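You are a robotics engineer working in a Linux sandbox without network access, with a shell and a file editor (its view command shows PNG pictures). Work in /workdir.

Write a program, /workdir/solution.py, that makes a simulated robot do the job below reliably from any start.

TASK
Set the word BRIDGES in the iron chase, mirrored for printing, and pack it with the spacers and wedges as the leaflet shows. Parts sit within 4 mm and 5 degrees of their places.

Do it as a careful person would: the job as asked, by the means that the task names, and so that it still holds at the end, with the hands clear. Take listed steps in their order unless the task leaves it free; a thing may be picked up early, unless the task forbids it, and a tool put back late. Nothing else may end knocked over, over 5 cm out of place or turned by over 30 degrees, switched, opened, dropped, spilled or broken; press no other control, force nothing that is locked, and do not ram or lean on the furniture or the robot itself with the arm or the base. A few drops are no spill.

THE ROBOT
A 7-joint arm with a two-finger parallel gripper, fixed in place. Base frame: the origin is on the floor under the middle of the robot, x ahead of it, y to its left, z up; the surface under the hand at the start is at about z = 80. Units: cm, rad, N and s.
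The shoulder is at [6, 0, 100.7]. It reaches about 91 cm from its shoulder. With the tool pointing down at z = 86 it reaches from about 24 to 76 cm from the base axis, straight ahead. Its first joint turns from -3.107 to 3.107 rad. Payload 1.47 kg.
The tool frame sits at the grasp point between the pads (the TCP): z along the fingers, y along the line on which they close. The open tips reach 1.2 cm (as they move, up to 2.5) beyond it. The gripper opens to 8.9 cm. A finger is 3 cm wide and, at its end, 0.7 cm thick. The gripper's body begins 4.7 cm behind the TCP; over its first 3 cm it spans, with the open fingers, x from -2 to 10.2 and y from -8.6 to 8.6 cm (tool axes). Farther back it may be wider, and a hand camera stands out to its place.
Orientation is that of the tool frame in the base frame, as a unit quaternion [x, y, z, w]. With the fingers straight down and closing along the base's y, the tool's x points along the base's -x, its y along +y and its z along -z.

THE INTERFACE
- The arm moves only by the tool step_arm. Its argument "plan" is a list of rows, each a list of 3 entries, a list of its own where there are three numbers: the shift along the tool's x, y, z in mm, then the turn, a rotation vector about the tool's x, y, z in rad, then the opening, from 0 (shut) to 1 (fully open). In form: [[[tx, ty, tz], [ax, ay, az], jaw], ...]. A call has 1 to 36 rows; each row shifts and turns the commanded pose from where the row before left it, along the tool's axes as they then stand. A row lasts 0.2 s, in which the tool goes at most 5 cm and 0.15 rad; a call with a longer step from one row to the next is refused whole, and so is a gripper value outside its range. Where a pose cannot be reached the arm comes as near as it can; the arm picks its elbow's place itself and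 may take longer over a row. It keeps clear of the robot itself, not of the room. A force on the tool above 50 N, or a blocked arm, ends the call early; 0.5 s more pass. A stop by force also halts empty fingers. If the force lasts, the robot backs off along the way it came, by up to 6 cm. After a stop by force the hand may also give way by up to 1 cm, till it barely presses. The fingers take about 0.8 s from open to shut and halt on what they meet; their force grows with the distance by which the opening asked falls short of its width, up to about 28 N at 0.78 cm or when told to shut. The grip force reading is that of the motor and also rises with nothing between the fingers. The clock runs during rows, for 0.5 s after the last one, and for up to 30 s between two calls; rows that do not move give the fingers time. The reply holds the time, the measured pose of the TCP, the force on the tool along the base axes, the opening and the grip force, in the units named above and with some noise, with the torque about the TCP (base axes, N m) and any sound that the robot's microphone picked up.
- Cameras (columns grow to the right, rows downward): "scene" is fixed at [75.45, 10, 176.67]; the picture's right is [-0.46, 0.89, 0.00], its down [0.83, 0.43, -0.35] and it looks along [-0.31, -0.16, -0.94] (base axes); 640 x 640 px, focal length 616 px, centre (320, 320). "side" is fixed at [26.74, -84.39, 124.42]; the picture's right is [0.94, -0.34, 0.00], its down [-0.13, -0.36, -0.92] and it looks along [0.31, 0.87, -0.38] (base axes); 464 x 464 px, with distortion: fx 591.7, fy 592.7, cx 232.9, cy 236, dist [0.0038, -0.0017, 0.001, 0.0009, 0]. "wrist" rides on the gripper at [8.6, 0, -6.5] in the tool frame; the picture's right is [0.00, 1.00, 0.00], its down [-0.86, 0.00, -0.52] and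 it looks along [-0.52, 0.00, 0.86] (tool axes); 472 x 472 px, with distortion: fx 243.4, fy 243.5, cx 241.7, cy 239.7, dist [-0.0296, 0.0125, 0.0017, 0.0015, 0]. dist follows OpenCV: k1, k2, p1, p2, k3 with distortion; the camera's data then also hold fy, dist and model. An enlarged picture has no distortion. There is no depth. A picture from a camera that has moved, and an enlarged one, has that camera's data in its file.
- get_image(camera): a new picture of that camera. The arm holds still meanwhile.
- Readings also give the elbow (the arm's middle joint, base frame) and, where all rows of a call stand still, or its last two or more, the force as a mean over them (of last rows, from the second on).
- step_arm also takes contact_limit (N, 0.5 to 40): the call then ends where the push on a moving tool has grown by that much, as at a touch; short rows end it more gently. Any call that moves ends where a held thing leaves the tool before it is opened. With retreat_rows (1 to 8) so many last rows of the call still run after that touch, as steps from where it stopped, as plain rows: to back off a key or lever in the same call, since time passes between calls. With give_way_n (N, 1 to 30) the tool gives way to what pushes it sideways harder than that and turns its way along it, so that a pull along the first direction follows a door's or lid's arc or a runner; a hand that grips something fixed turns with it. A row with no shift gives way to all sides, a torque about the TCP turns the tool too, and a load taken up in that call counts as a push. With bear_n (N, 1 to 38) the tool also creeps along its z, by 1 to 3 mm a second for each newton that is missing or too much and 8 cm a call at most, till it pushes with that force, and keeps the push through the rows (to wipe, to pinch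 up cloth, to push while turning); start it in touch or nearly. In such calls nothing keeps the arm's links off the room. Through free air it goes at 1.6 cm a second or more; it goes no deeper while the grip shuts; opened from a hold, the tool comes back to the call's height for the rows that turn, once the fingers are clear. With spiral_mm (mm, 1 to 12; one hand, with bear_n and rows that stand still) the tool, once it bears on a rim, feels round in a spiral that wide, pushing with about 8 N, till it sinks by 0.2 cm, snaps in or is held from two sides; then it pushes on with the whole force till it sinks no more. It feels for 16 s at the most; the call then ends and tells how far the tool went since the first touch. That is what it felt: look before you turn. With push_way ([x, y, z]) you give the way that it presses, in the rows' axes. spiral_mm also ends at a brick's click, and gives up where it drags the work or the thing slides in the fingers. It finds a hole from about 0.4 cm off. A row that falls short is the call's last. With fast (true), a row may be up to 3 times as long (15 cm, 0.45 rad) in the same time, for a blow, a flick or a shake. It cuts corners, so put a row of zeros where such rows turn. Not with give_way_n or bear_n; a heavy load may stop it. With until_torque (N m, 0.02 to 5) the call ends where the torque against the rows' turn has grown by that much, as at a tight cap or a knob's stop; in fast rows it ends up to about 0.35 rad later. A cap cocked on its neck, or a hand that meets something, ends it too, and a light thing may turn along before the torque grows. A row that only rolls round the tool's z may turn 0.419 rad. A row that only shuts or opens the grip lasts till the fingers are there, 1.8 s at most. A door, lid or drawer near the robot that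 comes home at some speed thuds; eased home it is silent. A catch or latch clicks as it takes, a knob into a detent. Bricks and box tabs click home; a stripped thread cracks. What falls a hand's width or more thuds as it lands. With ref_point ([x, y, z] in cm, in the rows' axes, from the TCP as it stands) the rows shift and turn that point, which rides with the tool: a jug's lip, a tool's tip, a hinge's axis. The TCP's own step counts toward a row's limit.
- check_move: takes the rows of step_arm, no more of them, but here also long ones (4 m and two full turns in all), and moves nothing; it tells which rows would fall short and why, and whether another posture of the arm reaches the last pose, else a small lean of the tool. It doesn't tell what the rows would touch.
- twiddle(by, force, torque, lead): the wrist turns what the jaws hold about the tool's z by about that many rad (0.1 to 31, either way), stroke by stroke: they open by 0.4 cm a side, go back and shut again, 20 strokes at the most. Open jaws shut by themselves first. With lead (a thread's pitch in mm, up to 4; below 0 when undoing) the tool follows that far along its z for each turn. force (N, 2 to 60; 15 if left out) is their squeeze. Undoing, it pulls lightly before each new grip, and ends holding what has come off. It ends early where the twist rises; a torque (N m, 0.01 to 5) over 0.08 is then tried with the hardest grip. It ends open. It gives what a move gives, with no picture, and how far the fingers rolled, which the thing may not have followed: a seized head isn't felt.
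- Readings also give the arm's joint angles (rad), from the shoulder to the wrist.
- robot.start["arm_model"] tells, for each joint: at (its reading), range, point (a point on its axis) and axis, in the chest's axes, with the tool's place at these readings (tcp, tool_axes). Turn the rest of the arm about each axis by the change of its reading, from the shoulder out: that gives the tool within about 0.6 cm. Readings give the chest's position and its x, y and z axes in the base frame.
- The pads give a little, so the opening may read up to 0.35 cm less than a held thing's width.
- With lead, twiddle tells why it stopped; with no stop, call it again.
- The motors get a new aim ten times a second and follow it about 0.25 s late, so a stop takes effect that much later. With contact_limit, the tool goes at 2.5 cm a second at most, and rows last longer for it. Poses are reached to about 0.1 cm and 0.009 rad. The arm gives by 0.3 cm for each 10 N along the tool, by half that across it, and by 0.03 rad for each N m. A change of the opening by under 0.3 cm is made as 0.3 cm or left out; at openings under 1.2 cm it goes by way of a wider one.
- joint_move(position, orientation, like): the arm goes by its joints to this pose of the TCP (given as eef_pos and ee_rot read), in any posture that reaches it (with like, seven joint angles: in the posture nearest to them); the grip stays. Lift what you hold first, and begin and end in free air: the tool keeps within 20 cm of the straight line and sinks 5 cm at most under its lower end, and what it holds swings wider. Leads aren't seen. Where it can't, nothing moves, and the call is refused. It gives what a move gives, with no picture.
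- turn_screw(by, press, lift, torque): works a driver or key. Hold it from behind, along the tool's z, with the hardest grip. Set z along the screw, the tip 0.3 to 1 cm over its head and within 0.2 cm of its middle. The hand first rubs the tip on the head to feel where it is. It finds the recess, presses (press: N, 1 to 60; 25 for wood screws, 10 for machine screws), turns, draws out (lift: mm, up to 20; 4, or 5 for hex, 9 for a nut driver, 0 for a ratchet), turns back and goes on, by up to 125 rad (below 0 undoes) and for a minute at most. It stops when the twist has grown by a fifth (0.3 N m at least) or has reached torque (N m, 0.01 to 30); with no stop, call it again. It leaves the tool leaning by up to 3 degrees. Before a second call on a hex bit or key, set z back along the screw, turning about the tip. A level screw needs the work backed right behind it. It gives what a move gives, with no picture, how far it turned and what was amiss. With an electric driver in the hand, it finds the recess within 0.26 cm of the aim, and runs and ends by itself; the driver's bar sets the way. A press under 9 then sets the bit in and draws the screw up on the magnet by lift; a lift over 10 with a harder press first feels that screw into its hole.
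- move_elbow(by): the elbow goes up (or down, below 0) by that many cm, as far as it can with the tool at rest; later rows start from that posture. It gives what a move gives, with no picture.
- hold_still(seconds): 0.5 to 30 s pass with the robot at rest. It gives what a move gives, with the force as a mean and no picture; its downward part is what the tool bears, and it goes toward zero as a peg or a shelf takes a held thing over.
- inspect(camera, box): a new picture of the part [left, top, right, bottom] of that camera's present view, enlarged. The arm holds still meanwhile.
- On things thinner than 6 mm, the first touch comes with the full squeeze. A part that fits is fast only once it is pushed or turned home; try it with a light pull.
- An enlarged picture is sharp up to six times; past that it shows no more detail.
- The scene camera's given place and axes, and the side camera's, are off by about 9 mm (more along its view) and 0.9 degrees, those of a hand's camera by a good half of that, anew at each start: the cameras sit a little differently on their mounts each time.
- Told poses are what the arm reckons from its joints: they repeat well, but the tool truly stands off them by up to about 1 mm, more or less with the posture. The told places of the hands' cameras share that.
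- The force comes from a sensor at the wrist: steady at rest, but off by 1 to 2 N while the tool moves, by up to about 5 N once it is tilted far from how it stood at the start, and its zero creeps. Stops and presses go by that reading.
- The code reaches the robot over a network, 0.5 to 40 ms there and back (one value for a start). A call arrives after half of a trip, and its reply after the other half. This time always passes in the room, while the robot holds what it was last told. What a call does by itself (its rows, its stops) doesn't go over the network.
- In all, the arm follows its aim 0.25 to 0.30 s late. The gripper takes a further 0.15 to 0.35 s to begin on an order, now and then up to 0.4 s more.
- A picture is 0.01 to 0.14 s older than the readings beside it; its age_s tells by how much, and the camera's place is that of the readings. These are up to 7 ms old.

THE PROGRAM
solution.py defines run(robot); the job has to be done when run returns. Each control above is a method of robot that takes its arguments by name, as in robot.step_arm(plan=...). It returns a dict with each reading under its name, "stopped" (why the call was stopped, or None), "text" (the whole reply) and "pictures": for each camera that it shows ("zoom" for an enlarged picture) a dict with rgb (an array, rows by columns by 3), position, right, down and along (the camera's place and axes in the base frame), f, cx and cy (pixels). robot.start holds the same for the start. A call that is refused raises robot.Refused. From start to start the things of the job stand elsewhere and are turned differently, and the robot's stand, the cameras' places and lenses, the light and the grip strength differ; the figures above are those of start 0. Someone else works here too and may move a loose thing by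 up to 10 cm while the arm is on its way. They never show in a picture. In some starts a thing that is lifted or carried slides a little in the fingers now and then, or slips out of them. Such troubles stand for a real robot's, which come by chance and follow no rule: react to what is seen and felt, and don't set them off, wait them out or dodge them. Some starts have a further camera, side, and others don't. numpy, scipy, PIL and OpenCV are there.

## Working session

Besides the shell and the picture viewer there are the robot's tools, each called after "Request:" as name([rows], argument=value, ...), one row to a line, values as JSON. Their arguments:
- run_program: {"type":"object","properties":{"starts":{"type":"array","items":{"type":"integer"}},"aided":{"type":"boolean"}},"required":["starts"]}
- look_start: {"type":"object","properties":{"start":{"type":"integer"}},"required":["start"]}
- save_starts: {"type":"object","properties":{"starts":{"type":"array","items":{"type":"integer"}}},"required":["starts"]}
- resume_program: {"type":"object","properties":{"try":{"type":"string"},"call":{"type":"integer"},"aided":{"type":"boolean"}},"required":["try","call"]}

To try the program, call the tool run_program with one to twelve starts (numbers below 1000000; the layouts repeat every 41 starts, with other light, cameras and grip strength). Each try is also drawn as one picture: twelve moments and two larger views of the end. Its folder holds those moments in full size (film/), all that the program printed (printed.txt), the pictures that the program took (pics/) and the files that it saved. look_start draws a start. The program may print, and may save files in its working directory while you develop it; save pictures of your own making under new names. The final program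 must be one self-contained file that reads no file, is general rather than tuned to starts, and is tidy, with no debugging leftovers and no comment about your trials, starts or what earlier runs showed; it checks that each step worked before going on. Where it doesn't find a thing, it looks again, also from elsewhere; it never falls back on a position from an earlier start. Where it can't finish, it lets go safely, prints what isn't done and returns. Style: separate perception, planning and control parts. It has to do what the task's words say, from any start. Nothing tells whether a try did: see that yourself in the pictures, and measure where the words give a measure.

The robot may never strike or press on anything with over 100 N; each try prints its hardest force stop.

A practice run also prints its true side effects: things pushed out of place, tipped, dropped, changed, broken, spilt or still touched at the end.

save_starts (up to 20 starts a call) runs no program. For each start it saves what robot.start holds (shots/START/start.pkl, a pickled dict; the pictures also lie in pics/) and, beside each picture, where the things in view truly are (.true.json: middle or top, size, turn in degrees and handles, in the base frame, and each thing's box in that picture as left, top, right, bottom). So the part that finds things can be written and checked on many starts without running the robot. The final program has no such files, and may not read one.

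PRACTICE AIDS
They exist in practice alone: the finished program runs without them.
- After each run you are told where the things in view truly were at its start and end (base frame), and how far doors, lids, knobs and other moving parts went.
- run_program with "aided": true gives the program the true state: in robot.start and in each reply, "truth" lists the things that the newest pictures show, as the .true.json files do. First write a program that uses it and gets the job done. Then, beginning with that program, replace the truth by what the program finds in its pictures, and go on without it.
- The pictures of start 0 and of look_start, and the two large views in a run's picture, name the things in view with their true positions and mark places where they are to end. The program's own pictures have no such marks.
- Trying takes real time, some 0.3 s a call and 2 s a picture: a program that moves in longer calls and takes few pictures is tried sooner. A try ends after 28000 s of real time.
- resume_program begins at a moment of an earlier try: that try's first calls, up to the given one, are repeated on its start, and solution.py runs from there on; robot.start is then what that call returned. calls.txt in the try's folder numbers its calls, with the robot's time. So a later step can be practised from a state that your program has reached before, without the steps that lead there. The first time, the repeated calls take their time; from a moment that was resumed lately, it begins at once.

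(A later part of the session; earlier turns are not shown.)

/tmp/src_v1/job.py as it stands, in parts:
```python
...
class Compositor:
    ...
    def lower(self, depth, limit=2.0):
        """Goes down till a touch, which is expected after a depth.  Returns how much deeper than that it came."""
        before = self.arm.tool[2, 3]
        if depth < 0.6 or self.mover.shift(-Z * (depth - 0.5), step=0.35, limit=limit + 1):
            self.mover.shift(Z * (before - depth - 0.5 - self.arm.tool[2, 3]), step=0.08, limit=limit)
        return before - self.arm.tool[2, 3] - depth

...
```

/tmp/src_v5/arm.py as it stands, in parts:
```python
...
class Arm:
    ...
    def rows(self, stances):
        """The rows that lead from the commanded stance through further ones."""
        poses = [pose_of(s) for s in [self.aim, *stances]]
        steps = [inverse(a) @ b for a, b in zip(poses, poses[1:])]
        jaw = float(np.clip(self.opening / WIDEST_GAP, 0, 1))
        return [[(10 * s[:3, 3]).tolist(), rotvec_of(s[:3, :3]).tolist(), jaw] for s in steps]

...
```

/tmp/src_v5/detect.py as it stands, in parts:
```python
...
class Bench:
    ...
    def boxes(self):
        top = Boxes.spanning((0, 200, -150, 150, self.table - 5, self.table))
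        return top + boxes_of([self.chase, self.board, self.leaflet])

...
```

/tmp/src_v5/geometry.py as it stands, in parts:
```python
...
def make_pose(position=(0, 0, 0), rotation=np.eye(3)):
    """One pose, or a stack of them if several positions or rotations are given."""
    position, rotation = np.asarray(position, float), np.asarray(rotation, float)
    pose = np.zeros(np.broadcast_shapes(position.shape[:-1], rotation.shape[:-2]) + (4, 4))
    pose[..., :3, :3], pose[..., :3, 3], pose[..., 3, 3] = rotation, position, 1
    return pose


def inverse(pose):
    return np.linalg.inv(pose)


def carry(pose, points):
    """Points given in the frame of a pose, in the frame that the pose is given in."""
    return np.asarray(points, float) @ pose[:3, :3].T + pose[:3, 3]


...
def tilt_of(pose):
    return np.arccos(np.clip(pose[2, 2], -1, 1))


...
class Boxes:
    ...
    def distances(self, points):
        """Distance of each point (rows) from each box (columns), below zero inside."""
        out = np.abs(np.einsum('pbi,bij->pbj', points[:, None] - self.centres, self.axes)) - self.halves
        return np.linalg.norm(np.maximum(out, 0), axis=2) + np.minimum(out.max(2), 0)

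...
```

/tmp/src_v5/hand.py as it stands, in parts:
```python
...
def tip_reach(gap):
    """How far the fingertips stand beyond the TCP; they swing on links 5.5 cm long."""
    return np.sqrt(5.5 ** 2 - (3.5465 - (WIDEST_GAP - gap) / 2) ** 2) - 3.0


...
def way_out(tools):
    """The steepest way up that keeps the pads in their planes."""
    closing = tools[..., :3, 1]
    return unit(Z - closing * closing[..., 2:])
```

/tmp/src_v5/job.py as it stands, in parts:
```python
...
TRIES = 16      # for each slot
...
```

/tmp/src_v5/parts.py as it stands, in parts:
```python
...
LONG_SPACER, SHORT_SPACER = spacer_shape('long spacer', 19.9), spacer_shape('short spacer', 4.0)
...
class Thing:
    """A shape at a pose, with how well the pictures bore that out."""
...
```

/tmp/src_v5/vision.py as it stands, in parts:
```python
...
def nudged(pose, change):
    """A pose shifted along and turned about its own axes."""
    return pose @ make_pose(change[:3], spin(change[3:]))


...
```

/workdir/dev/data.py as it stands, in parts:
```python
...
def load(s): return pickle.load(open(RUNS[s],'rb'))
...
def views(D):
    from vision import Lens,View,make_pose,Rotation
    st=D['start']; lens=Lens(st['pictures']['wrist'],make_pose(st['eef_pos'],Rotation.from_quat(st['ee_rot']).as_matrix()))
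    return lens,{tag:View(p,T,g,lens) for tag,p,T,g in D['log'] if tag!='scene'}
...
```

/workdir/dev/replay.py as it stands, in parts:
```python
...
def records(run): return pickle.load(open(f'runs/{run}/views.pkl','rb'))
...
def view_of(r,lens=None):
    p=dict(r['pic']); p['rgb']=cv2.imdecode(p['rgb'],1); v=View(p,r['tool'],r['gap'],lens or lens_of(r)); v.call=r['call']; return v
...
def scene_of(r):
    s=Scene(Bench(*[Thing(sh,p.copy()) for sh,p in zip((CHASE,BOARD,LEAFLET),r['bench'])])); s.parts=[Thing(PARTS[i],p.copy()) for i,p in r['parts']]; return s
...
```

View /workdir/pics/m1.png

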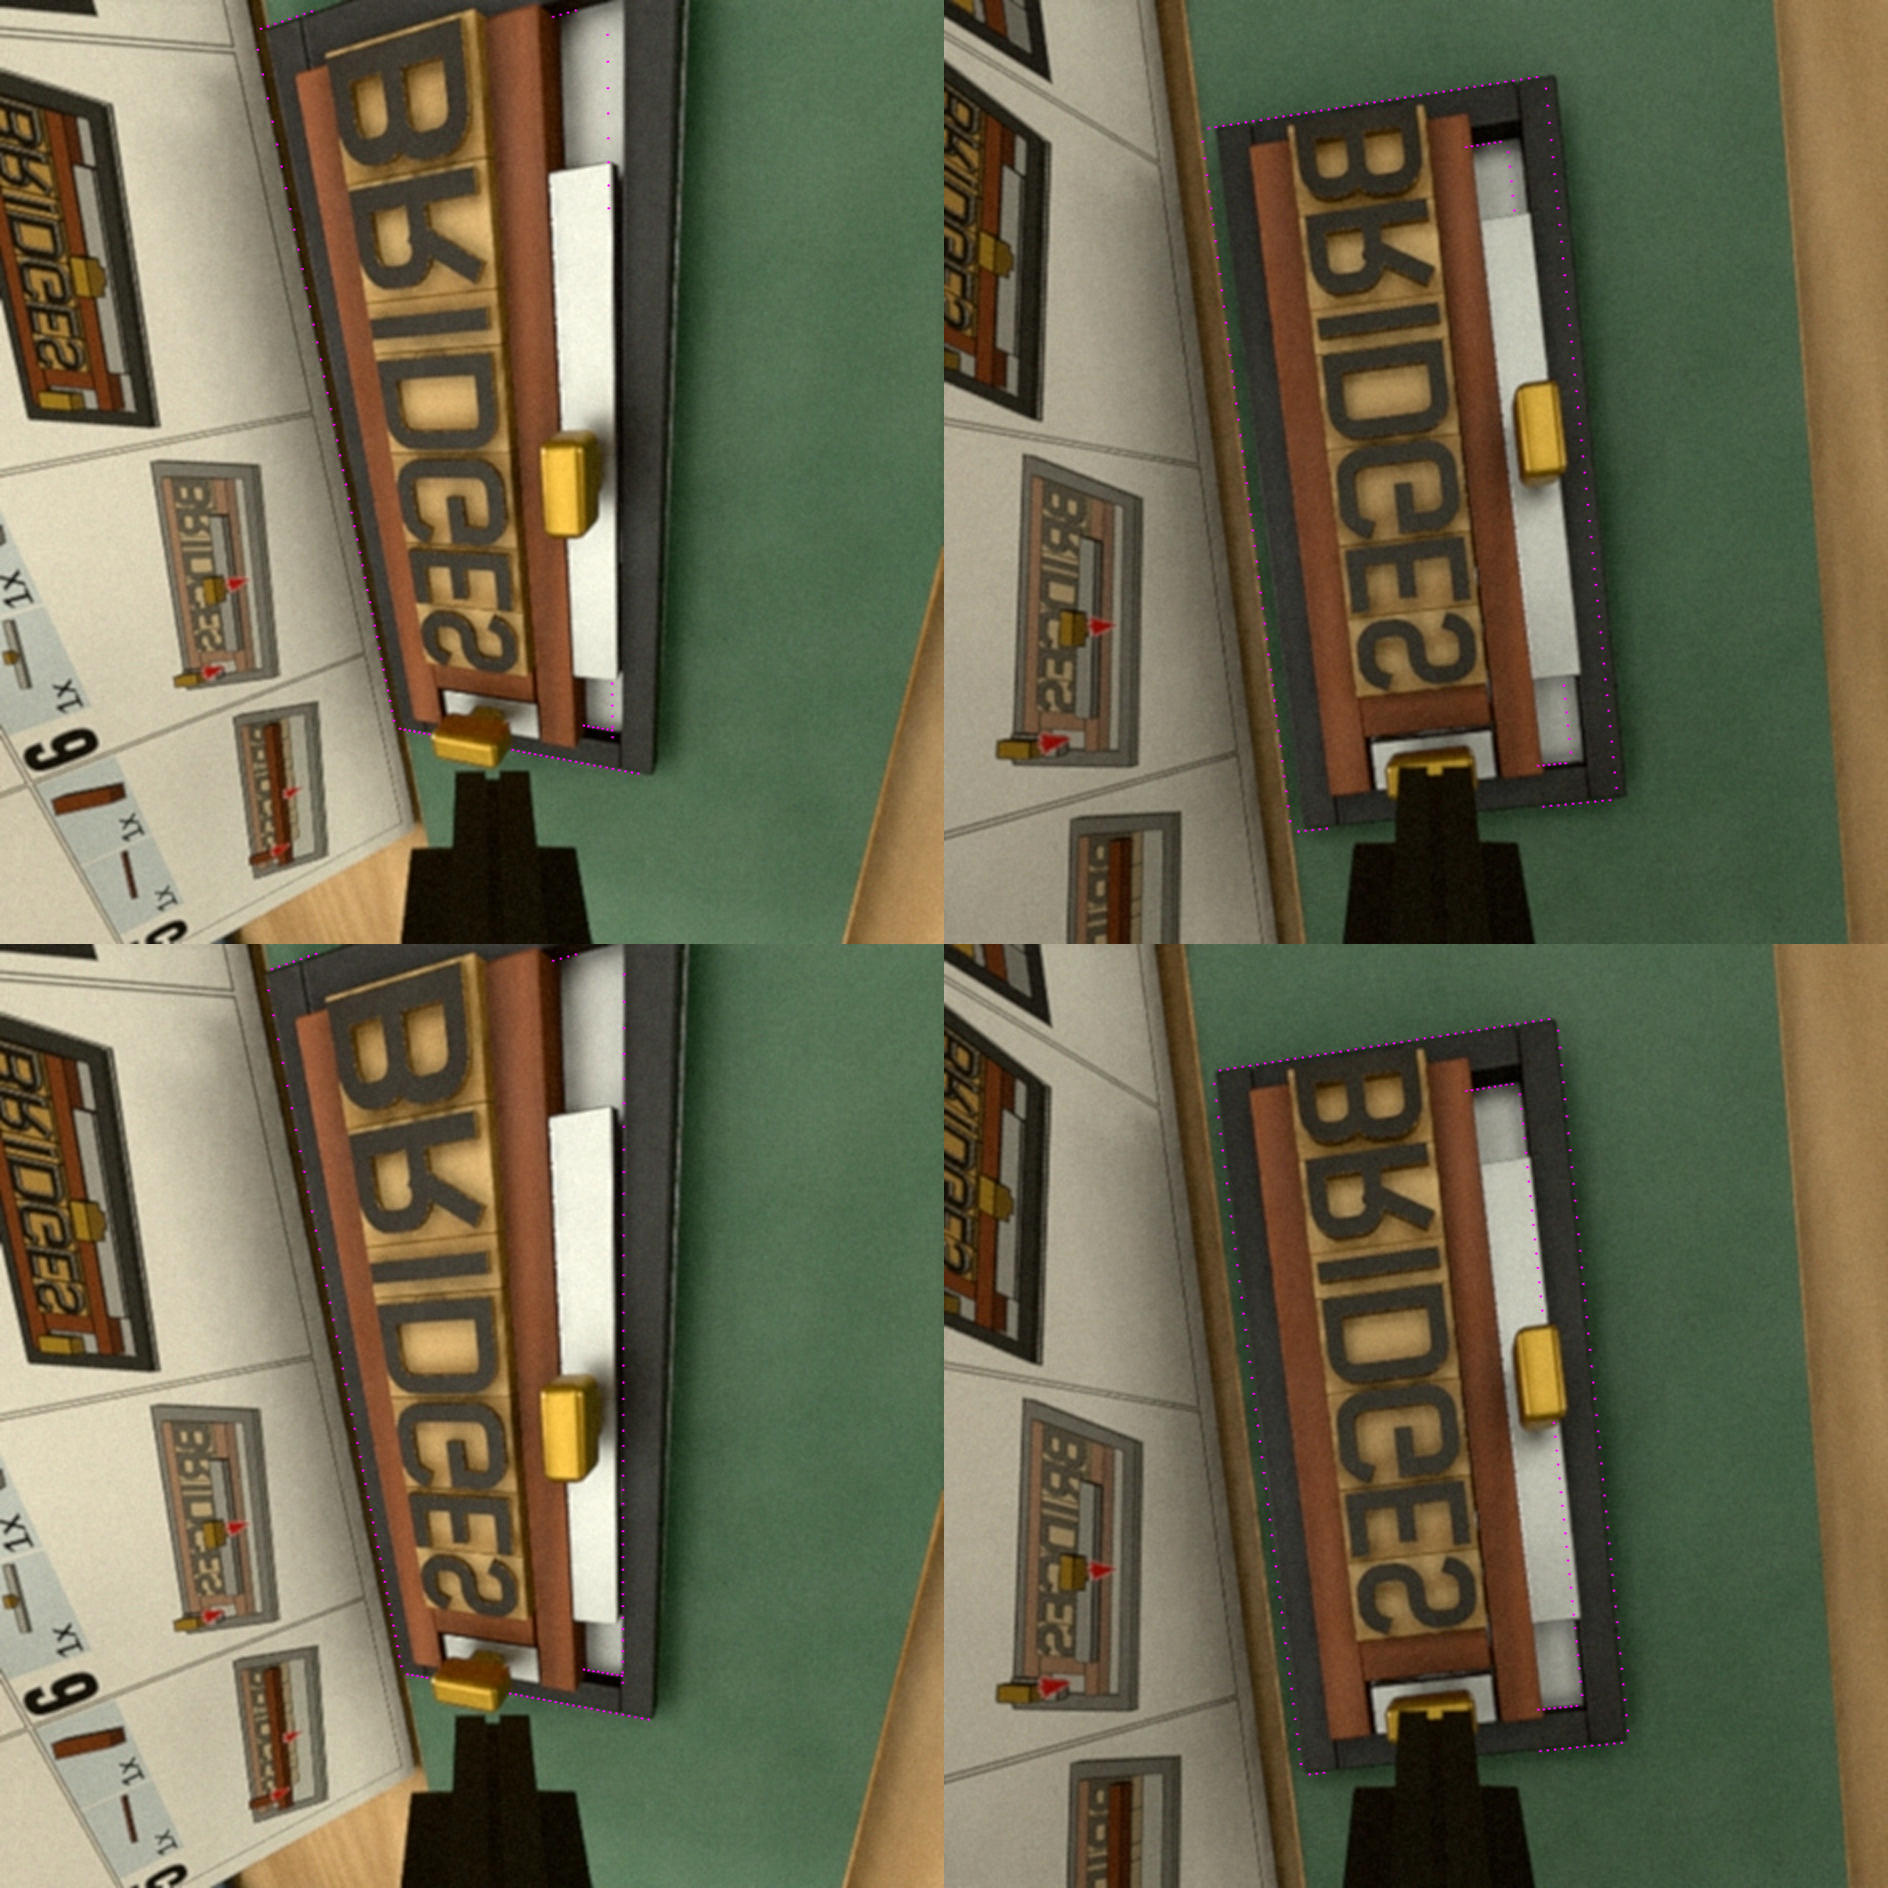

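```bash
cd /workdir
cat > dev/mkheld.py <<'E'
from replay import *
import glob
out=[]
for run in sorted(glob.glob('runs/01[5789]_*/views.pkl')+glob.glob('runs/022*/views.pkl')):
    run=run.split('/')[1]; R=records(run)
    for r in R:
        if r['gap']>.5 and r['bench'] is not None and r['radius'] in (np.inf,6) and r['parts']:
            s=scene_of(r); i=min(range(len(s.parts)),key=lambda i:s.parts[i].boxes.distances(r['tool'][None,:3,3]+r['tool'][:3,2]*1.8).min())
            out.append((run,r,i))
pickle.dump(out,open('/tmp/held.pkl','wb')); print(len(out))
E
python3 dev/mkheld.py; cat > dev/u18.py <<'E'
from replay import *
import detect
H=pickle.load(open('/tmp/held.pkl','rb'))
def pads_of(view,gap):
    closing, up = view.tool[:3, 1], way_out(view.tool)
    return make_pose(carry(view.tool, Z * (tip_reach(gap) - 0.4)), np.array([np.cross(closing, up), closing, up]).T)
def truth_of(p,r):
    c=r['truth'].get(p.shape.name.lower(),[]); return min(c,key=lambda x:np.linalg.norm(p.centre-x['centre'])) if c else None
def evaluate(fn,part=slice(None),show=True):
    rng=np.random.default_rng(0); rows=[]; t0=time.process_time()
    for run,r,i in H[part]:
        p=scene_of(r).parts[i]; v=view_of(r); tr=truth_of(p,r); pads=pads_of(v,r['gap'])
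        d=np.r_[0,0,rng.uniform(0,.45),0,rng.uniform(-.12,.12),0]
        if tr is None or np.linalg.norm(p.centre-tr['centre'])>1.5: continue
        o=[]
        for q in (p,Thing(p.shape,nudged(pads,d)@inverse(pads)@p.pose)):
            f=fn(q,v,r['gap']); tl=np.degrees(tilt_of(f.pose)); tt=tr.get('tilt',0)
            e=pads[:3,:3].T@(f.centre-tr['centre']); o+=[e[0],e[2],min(abs(tl-tt),abs(180-tl-tt)),f.match]
        rows.append(o+[p.shape.kind=='letter',p.shape is LONG_SPACER])
        if show and (abs(o[1])>.3 or o[2]>4): print(run,r['call'],p.shape.name,np.round(o,2),'prior',pads[:3,:3].T@(p.centre-tr['centre']),round(np.degrees(tilt_of(p.pose))),tr.get('tilt'))
    A=np.array(rows,float)
    for nm,m in (('letters',A[:,8]>0),('long sp',A[:,9]>0),('other',A[:,8]+A[:,9]==0)):
        B=A[m]; print(nm,len(B),'rms',np.sqrt((B[:,:3]**2).mean(0)),'bad',((abs(B[:,1])>.3)|(B[:,2]>4)).sum(),'m',B[:,3].mean().round(2),'| slid rms',np.sqrt((B[:,4:7]**2).mean(0)),'bad',((abs(B[:,5])>.3)|(B[:,6]>4)).sum())
    print('cpu each',(time.process_time()-t0)/len(rows)/2)
if __name__=='__main__': evaluate(detect.fit_held)
E
time python3 dev/u18.py
```

```text
451
017_start6 577 short spacer [0.02 0.01 4.4  0.78 0.   0.03 4.14 0.76] prior [-0.06  0.06  0.26] 0 1
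017_start8 731 long spacer [0.07 0.42 0.32 0.86 0.05 0.74 0.32 0.85] prior [ 0.06 -0.07 -0.01] 90 90
018_start15 367 letter E [-0.07 -0.1  15.55  0.29 -0.09  0.24 16.27  0.18] prior [-0.07 -0.01 -0.08] 16 0
018_start9 379 letter D [-0.01  0.1  10.51  0.48  0.11  0.65  2.72  0.26] prior [ 0.08 -0.04  0.33] 0 2
018_start9 381 letter D [-0.07  0.02 10.74  0.49 -0.07  0.   11.45  0.5 ] prior [-0.06 -0.04  0.03] 13 2
022_start22 118 long spacer [0.25 0.51 1.01 0.5  0.32 0.09 0.51 0.39] prior [ 0.27  0.07 -0.01] 3 3
022_start22 120 long spacer [0.24 0.54 0.96 0.53 0.24 0.73 1.16 0.56] prior [0.24 0.03 0.54] 4 3
022_start22 153 long spacer [0.07 0.51 0.7  0.49 0.08 0.74 1.36 0.54] prior [ 0.08 -0.02  0.49] 4 3
022_start22 364 letter D [-0.04  0.19  6.46  0.37 -0.04  0.19  6.49  0.37] prior [ 0.02 -0.03  0.41] 0 2
022_start22 366 letter D [0.03 0.18 6.5  0.34 0.06 0.54 4.   0.17] prior [0.03 0.03 0.18] 8 2
letters 240 rms [0.05 0.07 1.58] bad 5 m 0.64 | slid rms [0.07 0.19 3.76] bad 58
long sp 85 rms [0.09 0.13 0.4 ] bad 4 m 0.8 | slid rms [0.1  0.23 1.46] bad 14
other 126 rms [0.05 0.07 0.82] bad 1 m 0.69 | slid rms [0.06 0.1  1.79] bad 10
cpu each 0.05724142603436807
real	0m52.154s
user	0m51.817s
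sys	0m0.805s
```

```bash
cd /workdir; ls; wc -l src/*.py; ls dev
```

```text
build.py
dev
pics
runs
shots
solution.py
src
start0
    90 src/arm.py
   424 src/control.py
   548 src/detect.py
   169 src/geometry.py
    47 src/hand.py
    21 src/head.py
   112 src/job.py
   248 src/parts.py
   469 src/planning.py
   222 src/vision.py
  2350 total
base0.py
cal0.py
cal1.py
cal2.py
chaos.py
ctx.sh
data.py
e1.py
e2.py
e3.py
e4.py
e5.py
ed.py
ext.py
fake.py
glyphmasks.pkl
mkheld.py
mont.py
mounts.pkl
reg.py
replay.py
scenes.pkl
scenes.py
t1.py
t10.py
t2.py
t3.py
t4.py
t5.py
t6.py
t7.py
t8.py
t9.py
tools_truth.py
trace.py
u1.py
u10.py
u11.py
u12.py
u13.py
u14.py
u15.py
u16.py
u17.py
u18.py
u2.py
u3.py
u4.py
u5.py
u6.py
u7.py
u8.py
u9.py
v1.py
x1.py
```

```bash
cd /workdir; cat src/head.py src/geometry.py src/parts.py
```

```text
"""Sets the word BRIDGES in the chase, mirrored for printing, and packs it with the spacers and wedges.

The file has these parts, each built on those before it:

    Geometry      poses, stances and sets of boxes
    Models        the shapes of the hand, the parts and the bench
    Perception    fits those shapes to pictures from the wrist camera, and keeps the scene
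    Planning      the slots in the chase; grips, routes, viewpoints and pushes
    Control       moves the arm, takes the pictures and handles the parts
    The job       fills the slots in the leaflet's order and checks each

Lengths are in cm, angles in rad and forces in N.  A pose is a 4 x 4 matrix in the robot's base frame.
A stance is a tool pose given as (x, y, z, heading, lean x, lean y).
"""
import itertools
from dataclasses import dataclass, field, replace

import cv2
import numpy as np
from scipy import ndimage
from scipy.spatial.transform import Rotation
from head import *
# ======================================================================================
# Geometry
# ======================================================================================

X, Y, Z = np.eye(3)


def unit(v):
    v = np.asarray(v, float)
    return v / (np.linalg.norm(v, axis=-1, keepdims=True) + 1e-12)


def wrap(angle):
    return (angle + np.pi) % (2 * np.pi) - np.pi


def spin(rotvec):
    return Rotation.from_rotvec(rotvec).as_matrix()


def rotvec_of(matrix):
    return Rotation.from_matrix(matrix).as_rotvec()


def swing(a, b):
    """The smallest rotation that turns the unit vector a into b."""
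    axis = np.cross(a, b)
    return spin(unit(axis) * np.arctan2(np.linalg.norm(axis), a @ b))


def make_pose(position=(0, 0, 0), rotation=np.eye(3)):
    """One pose, or a stack of them if several positions or rotations are given."""
    position, rotation = np.asarray(position, float), np.asarray(rotation, float)
    pose = np.zeros(np.broadcast_shapes(position.shape[:-1], rotation.shape[:-2]) + (4, 4))
    pose[..., :3, :3], pose[..., :3, 3], pose[..., 3, 3] = rotation, position, 1
    return pose


def inverse(pose):
    return np.linalg.inv(pose)


def carry(pose, points):
    """Points given in the frame of a pose, in the frame that the pose is given in."""
    return np.asarray(points, float) @ pose[:3, :3].T + pose[:3, 3]


def shifted(pose, shift):
    return make_pose(pose[:3, 3] + shift, pose[:3, :3])


def turned_about(pose, point, rotvec):
    """A pose turned about an axis through a point."""
    rotation = spin(rotvec)
    return make_pose(point - rotation @ point, rotation) @ pose


def yaw_of(pose):
    return np.arctan2(pose[1, 0], pose[0, 0])


def tilt_of(pose):
    return np.arccos(np.clip(pose[2, 2], -1, 1))


def pointing(heading, lean=(0, 0)):
    """Tool axes: fingers down, camera side towards the heading, then leaning by a level rotation vector."""
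    c, s = np.cos(heading), np.sin(heading)
    return spin([*lean, 0]) @ np.array([[c, s, 0], [s, -c, 0], [0, 0, -1]])


def stance_of(tool, near=None):
    """A tool pose as a stance, its heading within half a turn of near, or else of the way out from the robot."""
    lean = swing(-Z, tool[:3, 2])
    side = lean.T @ tool[:3, 0]
    near = np.arctan2(tool[1, 3], tool[0, 3]) if near is None else near
    return np.r_[tool[:3, 3], near + wrap(np.arctan2(side[1], side[0]) - near), rotvec_of(lean)[:2]]


def pose_of(stance):
    return make_pose(stance[:3], pointing(stance[3], stance[4:]))


def between(a, b, step, turn):
    """Evenly spaced stances after a, up to b."""
    count = int(np.ceil(max(np.linalg.norm((b - a)[:3]) / step,
                            (abs(b[3] - a[3]) + np.linalg.norm((b - a)[4:])) / turn, 1)))
    return [a + (b - a) * (i + 1) / count for i in range(count)]


def grid(xs, ys, zs):
    """All points with one of the xs, one of the ys and one of the zs."""
    return np.array(list(itertools.product(np.atleast_1d(xs), np.atleast_1d(ys), np.atleast_1d(zs))), float)


class Boxes:
    """A set of oriented boxes, each with a centre, three axes and its half sizes along them."""

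    def __init__(self, centres=(), axes=(), halves=()):
        self.centres, self.axes = np.reshape(centres, (-1, 3)), np.reshape(axes, (-1, 3, 3))
        self.halves = np.reshape(halves, (-1, 3))

    @classmethod
    def spanning(cls, *spans):
        """Axis-parallel boxes, each given as (x0, x1, y0, y1, z0, z1)."""
        spans = np.reshape(spans, (-1, 3, 2))
        return cls(spans.mean(2), np.tile(np.eye(3), (len(spans), 1, 1)), np.ptp(spans, axis=2) / 2)

    def __len__(self):
        return len(self.centres)

    def __add__(self, other):
        return Boxes(np.r_[self.centres, other.centres], np.r_[self.axes, other.axes],
                     np.r_[self.halves, other.halves])

    def __getitem__(self, which):
        return Boxes(self.centres[which], self.axes[which], self.halves[which])

    def grown(self, margin):
        return Boxes(self.centres, self.axes, self.halves + margin)

    def placed(self, poses):
        """The set at one pose, or a copy of it at each of several poses."""
        poses = np.reshape(poses, (-1, 1, 4, 4))
        centres = (poses[..., :3, :3] @ self.centres[..., None])[..., 0] + poses[..., :3, 3]
        return Boxes(centres, poses[..., :3, :3] @ self.axes, np.tile(self.halves, (len(poses), 1)))

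    def corners(self):
        """Eight corners for each box."""
        signs = np.array(list(itertools.product((-1, 1), repeat=3)))
        return self.centres[:, None] + (signs * self.halves[:, None]) @ self.axes.transpose(0, 2, 1)

    def tops(self):
        return self.centres[:, 2] + (np.abs(self.axes[:, 2]) * self.halves).sum(1)

    def lowest(self):
        return (2 * self.centres[:, 2] - self.tops()).min()

    def distances(self, points):
        """Distance of each point (rows) from each box (columns), below zero inside."""
        out = np.abs(np.einsum('pbi,bij->pbj', points[:, None] - self.centres, self.axes)) - self.halves
        return np.linalg.norm(np.maximum(out, 0), axis=2) + np.minimum(out.max(2), 0)

    def gaps(self, other, most):
        """For each box, its clearance from the other set (separating axes), counted up to most."""
        result = np.full(len(self), float(most))
        i, j = np.nonzero(other.distances(self.centres) - np.linalg.norm(self.halves, axis=1)[:, None] < most)
        a, b = self.axes[i].transpose(0, 2, 1), other.axes[j].transpose(0, 2, 1)
        normals = np.concatenate([a, b, unit(np.cross(a[:, :, None], b[:, None]).reshape(-1, 9, 3) + 1e-7)], 1)
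        apart = (np.abs(normals @ (self.centres[i] - other.centres[j])[..., None])
                 - np.abs(normals @ self.axes[i]) @ self.halves[i][..., None]
                 - np.abs(normals @ other.axes[j]) @ other.halves[j][..., None])
        np.minimum.at(result, i, apart.max(axis=(1, 2), initial=-np.inf))
        return result

    def clearances(self, poses, other, most):
        """The set's clearance from the other set at each of several poses."""
        return self.placed(poses).gaps(other, most).reshape(-1, len(self)).min(1, initial=most)

    def hide(self, eye, points, slack=0.08):
        """Which points have a box between them and the eye."""
        rays = eye - points
        origin = np.einsum('pbi,bij->pbj', points[:, None] - self.centres, self.axes)
        way = np.einsum('pi,bij->pbj', unit(rays), self.axes) + 1e-9
        a, b = (-self.halves - origin) / way, (self.halves - origin) / way
        enter = np.maximum(np.minimum(a, b).max(2), 0)
        leave = np.minimum(np.maximum(a, b).min(2), np.linalg.norm(rays, axis=1)[:, None])
        return (leave - enter > slack).any(1)
from hand import *
# ======================================================================================
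# Models: the parts and the bench
# ======================================================================================

WOOD, BARE, INK, RED, BRASS, STEEL, GREEN = range(7)    # colours; BARE is the wood right beside a glyph's ink


@dataclass
class Marks:
    """Sample points on a thing.  An edge mark has a direction, a face mark a colour."""
    points: np.ndarray
    ways: np.ndarray
    normals: np.ndarray     # two for each mark; it shows where either is turned to the eye
    colours: np.ndarray     # -1 on edges
    weights: np.ndarray

    def __add__(self, other):
        return Marks(*[np.concatenate(pair) for pair in zip(vars(self).values(), vars(other).values())])

    def __getitem__(self, which):
        return Marks(*[column[which] for column in vars(self).values()])

    def placed(self, pose):
        turn = pose[:3, :3].T
        return Marks(carry(pose, self.points), self.ways @ turn, self.normals @ turn, self.colours, self.weights)


def joined(pieces):
    return sum(pieces[1:], pieces[0])


def edge_marks(a, b, normals, spacing=0.14, weight=1.0):
    """Marks along a straight edge, short of its corners."""
    a, b = np.array(a, float), np.array(b, float)
    length = np.linalg.norm(b - a)
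    count = int(np.clip(length / spacing, 1, 44))
    along = 0.5 + (1 - min(0.24 / length, 0.5)) * ((np.arange(count) + 0.5) / count - 0.5)
    return Marks(a + along[:, None] * (b - a), np.tile(unit(b - a), (count, 1)),
                 np.broadcast_to(np.array(normals, float), (count, 2, 3)), np.full(count, -1),
                 np.full(count, weight * np.sqrt(length / count * spacing)))


def face_marks(points, normal, colour, weight):
    """Marks of one colour on a face, which share a weight."""
    count = len(points)
    normals = np.broadcast_to(np.array(normal, float), (count, 2, 3))
    return Marks(np.array(points, float), np.zeros((count, 3)), normals, np.full(count, colour),
                 np.full(count, weight / count))


def block_marks(span, colour, skip=()):
    """Edges and faces of an axis-parallel block, without the faces whose normals are in skip."""
    span = np.reshape(span, (3, 2)).astype(float)
    pieces = []
    for (i, j), (si, sj) in itertools.product(((0, 1), (0, 2), (1, 2)), itertools.product((0, 1), repeat=2)):
        ends = span.T.copy()
        ends[:, i], ends[:, j] = span[i, si], span[j, sj]
        pieces.append(edge_marks(*ends, [np.eye(3)[i] * (2 * si - 1), np.eye(3)[j] * (2 * sj - 1)]))
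    for i, side in itertools.product(range(3), (0, 1)):
        normal = np.eye(3)[i] * (2 * side - 1)
        if not any(normal @ other > 0.5 for other in skip):
            axes = [np.linspace(lo + 0.3, hi - 0.3, int(np.clip((hi - lo) / 0.6, 2, 14))) for lo, hi in span]
            axes[i] = span[i, side]
            pieces.append(face_marks(grid(*axes), normal, colour, 0.5 * np.delete(np.ptp(span, axis=1), i).sum()))
    return joined(pieces)


def border_marks(half_x, half_y, z, facing):
    """A level rectangle's edges; facing gives, from a side's outward normal, the normal that makes it show."""
    corners = [np.array([sx * half_x, sy * half_y, z]) for sx, sy in ((1, -1), (1, 1), (-1, 1), (-1, -1))]
    return joined([edge_marks(a, b, facing(unit(np.cross(b - a, Z))))
                   for a, b in zip(corners, corners[1:] + corners[:1])])


@dataclass(eq=False)
class Shape:
    """A rigid thing in its own frame: z up from the middle of its foot, x along it or across a letter."""
    name: str
    kind: str
    size: tuple
    boxes: Boxes                # what the hand has to keep clear of
    solid: Boxes                # what blocks the view
    marks: Marks
    handle: tuple = ()          # the span of the block that the fingers may pinch
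    symmetric: bool = True      # the same after half a turn about z

    @property
    def radius(self):
        return np.hypot(*self.size[:2]) / 2

    def centre(self, pose):
        return carry(pose, Z * self.size[2] / 2)


# The mirrored glyphs as strokes with rounded corners, and the widths of their blocks.
GLYPHS = {
    'B': (2.6, [[(.87, -1.8), (.87, 1.8)], [(1.14, 1.53), (-.77, 1.53), (-.77, .09), (1.14, .09)],
                [(1.14, .09), (-.87, .09), (-.87, -1.53), (1.14, -1.53)]]),
    'R': (2.7, [[(.92, -1.8), (.92, 1.8)], [(1.19, 1.53), (-.82, 1.53), (-.82, -.09), (1.19, -.09)],
                [(.07, 0), (-.95, -1.66)]]),
    'I': (1.3, [[(0, -1.8), (0, 1.8)]]),
    'D': (2.8, [[(.97, -1.8), (.97, 1.8)], [(1.24, 1.53), (-.97, 1.53), (-.97, -1.53), (1.24, -1.53)]]),
    'G': (2.9, [[(-1.09, .92), (-.8, 1.53), (1.02, 1.53), (1.02, -1.53), (-1.02, -1.53), (-1.02, .11)],
                [(-1.29, -.15), (.16, -.15)]]),
    'E': (2.2, [[(.68, -1.8), (.68, 1.8)], [(.95, 1.53), (-.95, 1.53)], [(.95, .06), (-.68, .06)],
                [(.95, -1.53), (-.95, -1.53)]]),
    'S': (2.4, [[(-.84, .92), (-.55, 1.53), (.77, 1.53), (.77, 0), (-.77, 0), (-.77, -1.53), (.55, -1.53),
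                 (.84, -.92)]])}
LETTER_LENGTH, LETTER_HEIGHT, LETTER_SHOULDER = 4.0, 2.3, 2.0


def glyph_mask(strokes):
    """A glyph drawn at 100 pixels a cm about the middle of a 500 pixel square; rows go along y."""
    mask = np.zeros((500, 500), np.uint8)
    for stroke in map(np.array, strokes):
        line = [stroke[0]]
        for a, b, c in zip(stroke, stroke[1:], stroke[2:]):
            p, q = (b + (end - b) * min(0.5, 0.65 / np.linalg.norm(end - b)) for end in (a, c))
            line += [(1 - t) ** 2 * p + 2 * t * (1 - t) * b + t * t * q for t in np.linspace(0.01, 0.99, 9)]
        line = np.array(line + [stroke[-1]])
        ways = unit(np.diff(line, axis=0))
        across = unit(np.r_[ways[:1], ways[:-1] + ways[1:], ways[-1:]])[:, ::-1] * [0.265, -0.265]
        outline = np.r_[line + across, (line - across)[::-1]]
        cv2.fillPoly(mask, [np.round((outline * 100 + 250) * 16).astype(np.int32)], 1, shift=4)
    return mask


def letter_shape(letter):
    """A wooden block with a raised, inked glyph."""
    width, strokes = GLYPHS[letter]
    mask = glyph_mask(strokes)
    body = (-width / 2, width / 2, -LETTER_LENGTH / 2, LETTER_LENGTH / 2, 0, LETTER_SHOULDER)
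    pieces = [block_marks(body, WOOD, skip=[Z])]
    for contour in cv2.findContours(mask, cv2.RETR_LIST, cv2.CHAIN_APPROX_NONE)[0]:
        line = np.c_[(contour[:, 0] - 250) / 100, np.full(len(contour), LETTER_HEIGHT)]
        ahead, behind = unit(np.roll(line, -8, 0) - line), unit(line - np.roll(line, 8, 0))
        keep = np.flatnonzero((ahead * behind).sum(1) > 0.85)[::13]
        pieces.append(Marks(line[keep], unit(ahead + behind)[keep], np.tile(Z, (len(keep), 2, 1)),
                            np.full(len(keep), -1), np.full(len(keep), 0.14)))
    points = grid(np.arange(0.1 - width / 2, width / 2, 0.2), np.arange(-1.9, 2, 0.2), LETTER_HEIGHT)
    depth = ndimage.distance_transform_edt(mask) - ndimage.distance_transform_edt(1 - mask)
    depth = depth[tuple(np.round(points[:, 1::-1] * 100 + 250).astype(int).T)] / 100
    pieces += [face_marks(points[depth > 0.14], Z, INK, 8), face_marks(points[depth < -0.14], Z, BARE, 8)]
    return Shape(f'letter {letter}', 'letter', (width, LETTER_LENGTH, LETTER_HEIGHT),
                 Boxes.spanning(body, (0.15 - width / 2, width / 2 - 0.15, -1.8, 1.8, 1, LETTER_HEIGHT)),
                 Boxes.spanning(body), joined(pieces), body, symmetric=letter in 'IS')


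def spacer_shape(name, length):
    """A red-brown bar."""
    body = (-length / 2, length / 2, -0.65, 0.65, 0, 1.6)
    boxes = Boxes.spanning(body)
    return Shape(name, 'spacer', (length, 1.3, 1.6), boxes, boxes, block_marks(body, RED), body)


def wedge_shape(name, length):
    """A steel bar that narrows towards its foot, with a brass knob on a neck."""
    bar, foot = (-length / 2, length / 2, -0.75, 0.75, 0.9, 1.4), (-length / 2, length / 2, -0.57, 0.57, 0, 0.9)
    neck, knob = (-0.55, 0.55, -0.38, 0.38, 1.4, 2.25), (-1.3, 1.3, -0.6, 0.6, 2.25, 3.87)
    rounded_knob = (-1.24, 1.24, -0.54, 0.54, 2.31, 3.81)
    bar_marks = block_marks(bar, STEEL, skip=[X, -X, Y, -Y])
    foot_marks = block_marks(foot, STEEL, skip=[X, -X, Y, -Y, Z])
    knob_marks = block_marks(rounded_knob, BRASS)
    knob_marks.weights *= np.where(knob_marks.colours < 0, 0.6, 2)
    marks = bar_marks[bar_marks.points[:, 2] > 1.35] + foot_marks[foot_marks.points[:, 2] < 0.05] + knob_marks
    return Shape(name, 'wedge', (length, 1.5, 3.87), Boxes.spanning(bar, foot, neck, knob),
                 Boxes.spanning(bar, foot, neck, rounded_knob), marks, knob)


CHASE_SIZE, CHASE_ROOM, CHASE_FLOOR = (22.4, 10.7, 1.3), (20.06, 8.28), 0.37


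def chase_shape():
    """An iron frame round a steel floor, with a strip of the green board at either end."""
    (long, wide, high), (room_long, room_wide) = np.array(CHASE_SIZE) / [2, 2, 1], np.array(CHASE_ROOM) / 2
    boxes = Boxes.spanning((-long, long, -wide, wide, 0, CHASE_FLOOR),
                           *[(-long, long, s * room_wide, s * wide, 0, high) for s in (-1, 1)],
                           *[(s * room_long, s * long, -wide, wide, 0, high) for s in (-1, 1)])
    marks = (border_marks(room_long + 0.03, room_wide + 0.03, high - 0.02, lambda out: out)
             + border_marks(room_long, room_wide, 0.44, lambda out: -out)
             + border_marks(long, wide, high - 0.07, lambda out: -out)
             + face_marks(grid(np.linspace(-9, 9, 10), [-3, 0, 3], CHASE_FLOOR), Z, STEEL, 15)
             + face_marks(grid([-12.5, 12.5], np.linspace(-5, 5, 6), 0), Z, GREEN, 15))
    return Shape('chase', 'chase', CHASE_SIZE, boxes, boxes, marks)


def board_shape():
    """The green board that the chase and most of the parts lie on."""
    body = Boxes.spanning((-34, 34, -9.5, 9.5, 0, 1.5))
    cover = face_marks(grid([-32, -26, -20, -14, 14, 20, 26, 32], [-8, -3, 3, 8], 1.5), Z, GREEN, 60)
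    return Shape('board', 'board', (68, 19, 1.5), body, body, border_marks(33.8, 9.3, 1.5, lambda out: Z) + cover)


def leaflet_shape():
    """A sheet that slopes back along y from the middle of its lower edge, and the stand behind it."""
    slope = make_pose(0.5 * Z, spin(X * np.radians(60)))
    margins = np.r_[grid([-20.5, 20.5], np.arange(-14, 15, 2), 0), grid(np.arange(-18, 19, 3), -14.5, 0)]
    sheet = border_marks(21, 15.05, 0, lambda out: Z) + face_marks(margins, Z, STEEL, 30)
    sheet = sheet.placed(slope @ make_pose(15.05 * Y))
    solid = Boxes.spanning((-21, 21, 0, 30.1, -0.6, 0)).placed(slope)
    stand = Boxes.spanning((-21.3, 21.3, -0.3, 30.4, -1, 0.1)).placed(slope) + Boxes.spanning(
        (-21.3, 21.3, -0.5, 19.6, 0, 1.2), (-21.3, 21.3, 7, 19.6, 0, 12), (-21.3, 21.3, 13, 19.6, 0, 22))
    return Shape('leaflet', 'leaflet', (42, 19.3, 26.5), stand, solid, sheet, symmetric=False)


LETTERS = [letter_shape(letter) for letter in 'BRIDGES']
LONG_SPACER, SHORT_SPACER = spacer_shape('long spacer', 19.9), spacer_shape('short spacer', 4.0)
LONG_WEDGE, SHORT_WEDGE = wedge_shape('long wedge', 14.0), wedge_shape('short wedge', 3.8)
PARTS = [*LETTERS, LONG_SPACER, LONG_SPACER, SHORT_SPACER, LONG_WEDGE, SHORT_WEDGE]
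CHASE, BOARD, LEAFLET = chase_shape(), board_shape(), leaflet_shape()


@dataclass(eq=False)
class Thing:
    """A shape at a pose, with how well the pictures bore that out."""
    shape: Shape
    pose: np.ndarray
    match: float = 1.0
    evidence: float = 0.0

    def adopt(self, other):
        """Takes over a newer estimate."""
        vars(self).update(vars(other))

    def turned(self):
        """The thing after half a turn about its own z."""
        return Thing(self.shape, self.pose @ make_pose(rotation=spin(Z * np.pi)))

    @property
    def centre(self):
        return self.shape.centre(self.pose)

    @property
    def boxes(self):
        return self.shape.boxes.placed(self.pose)

    @property
    def solid(self):
        return self.shape.solid.placed(self.pose)


def boxes_of(things):
    return sum((thing.boxes for thing in things), Boxes())


def solids_of(things):
    return sum((thing.solid for thing in things), Boxes())
```

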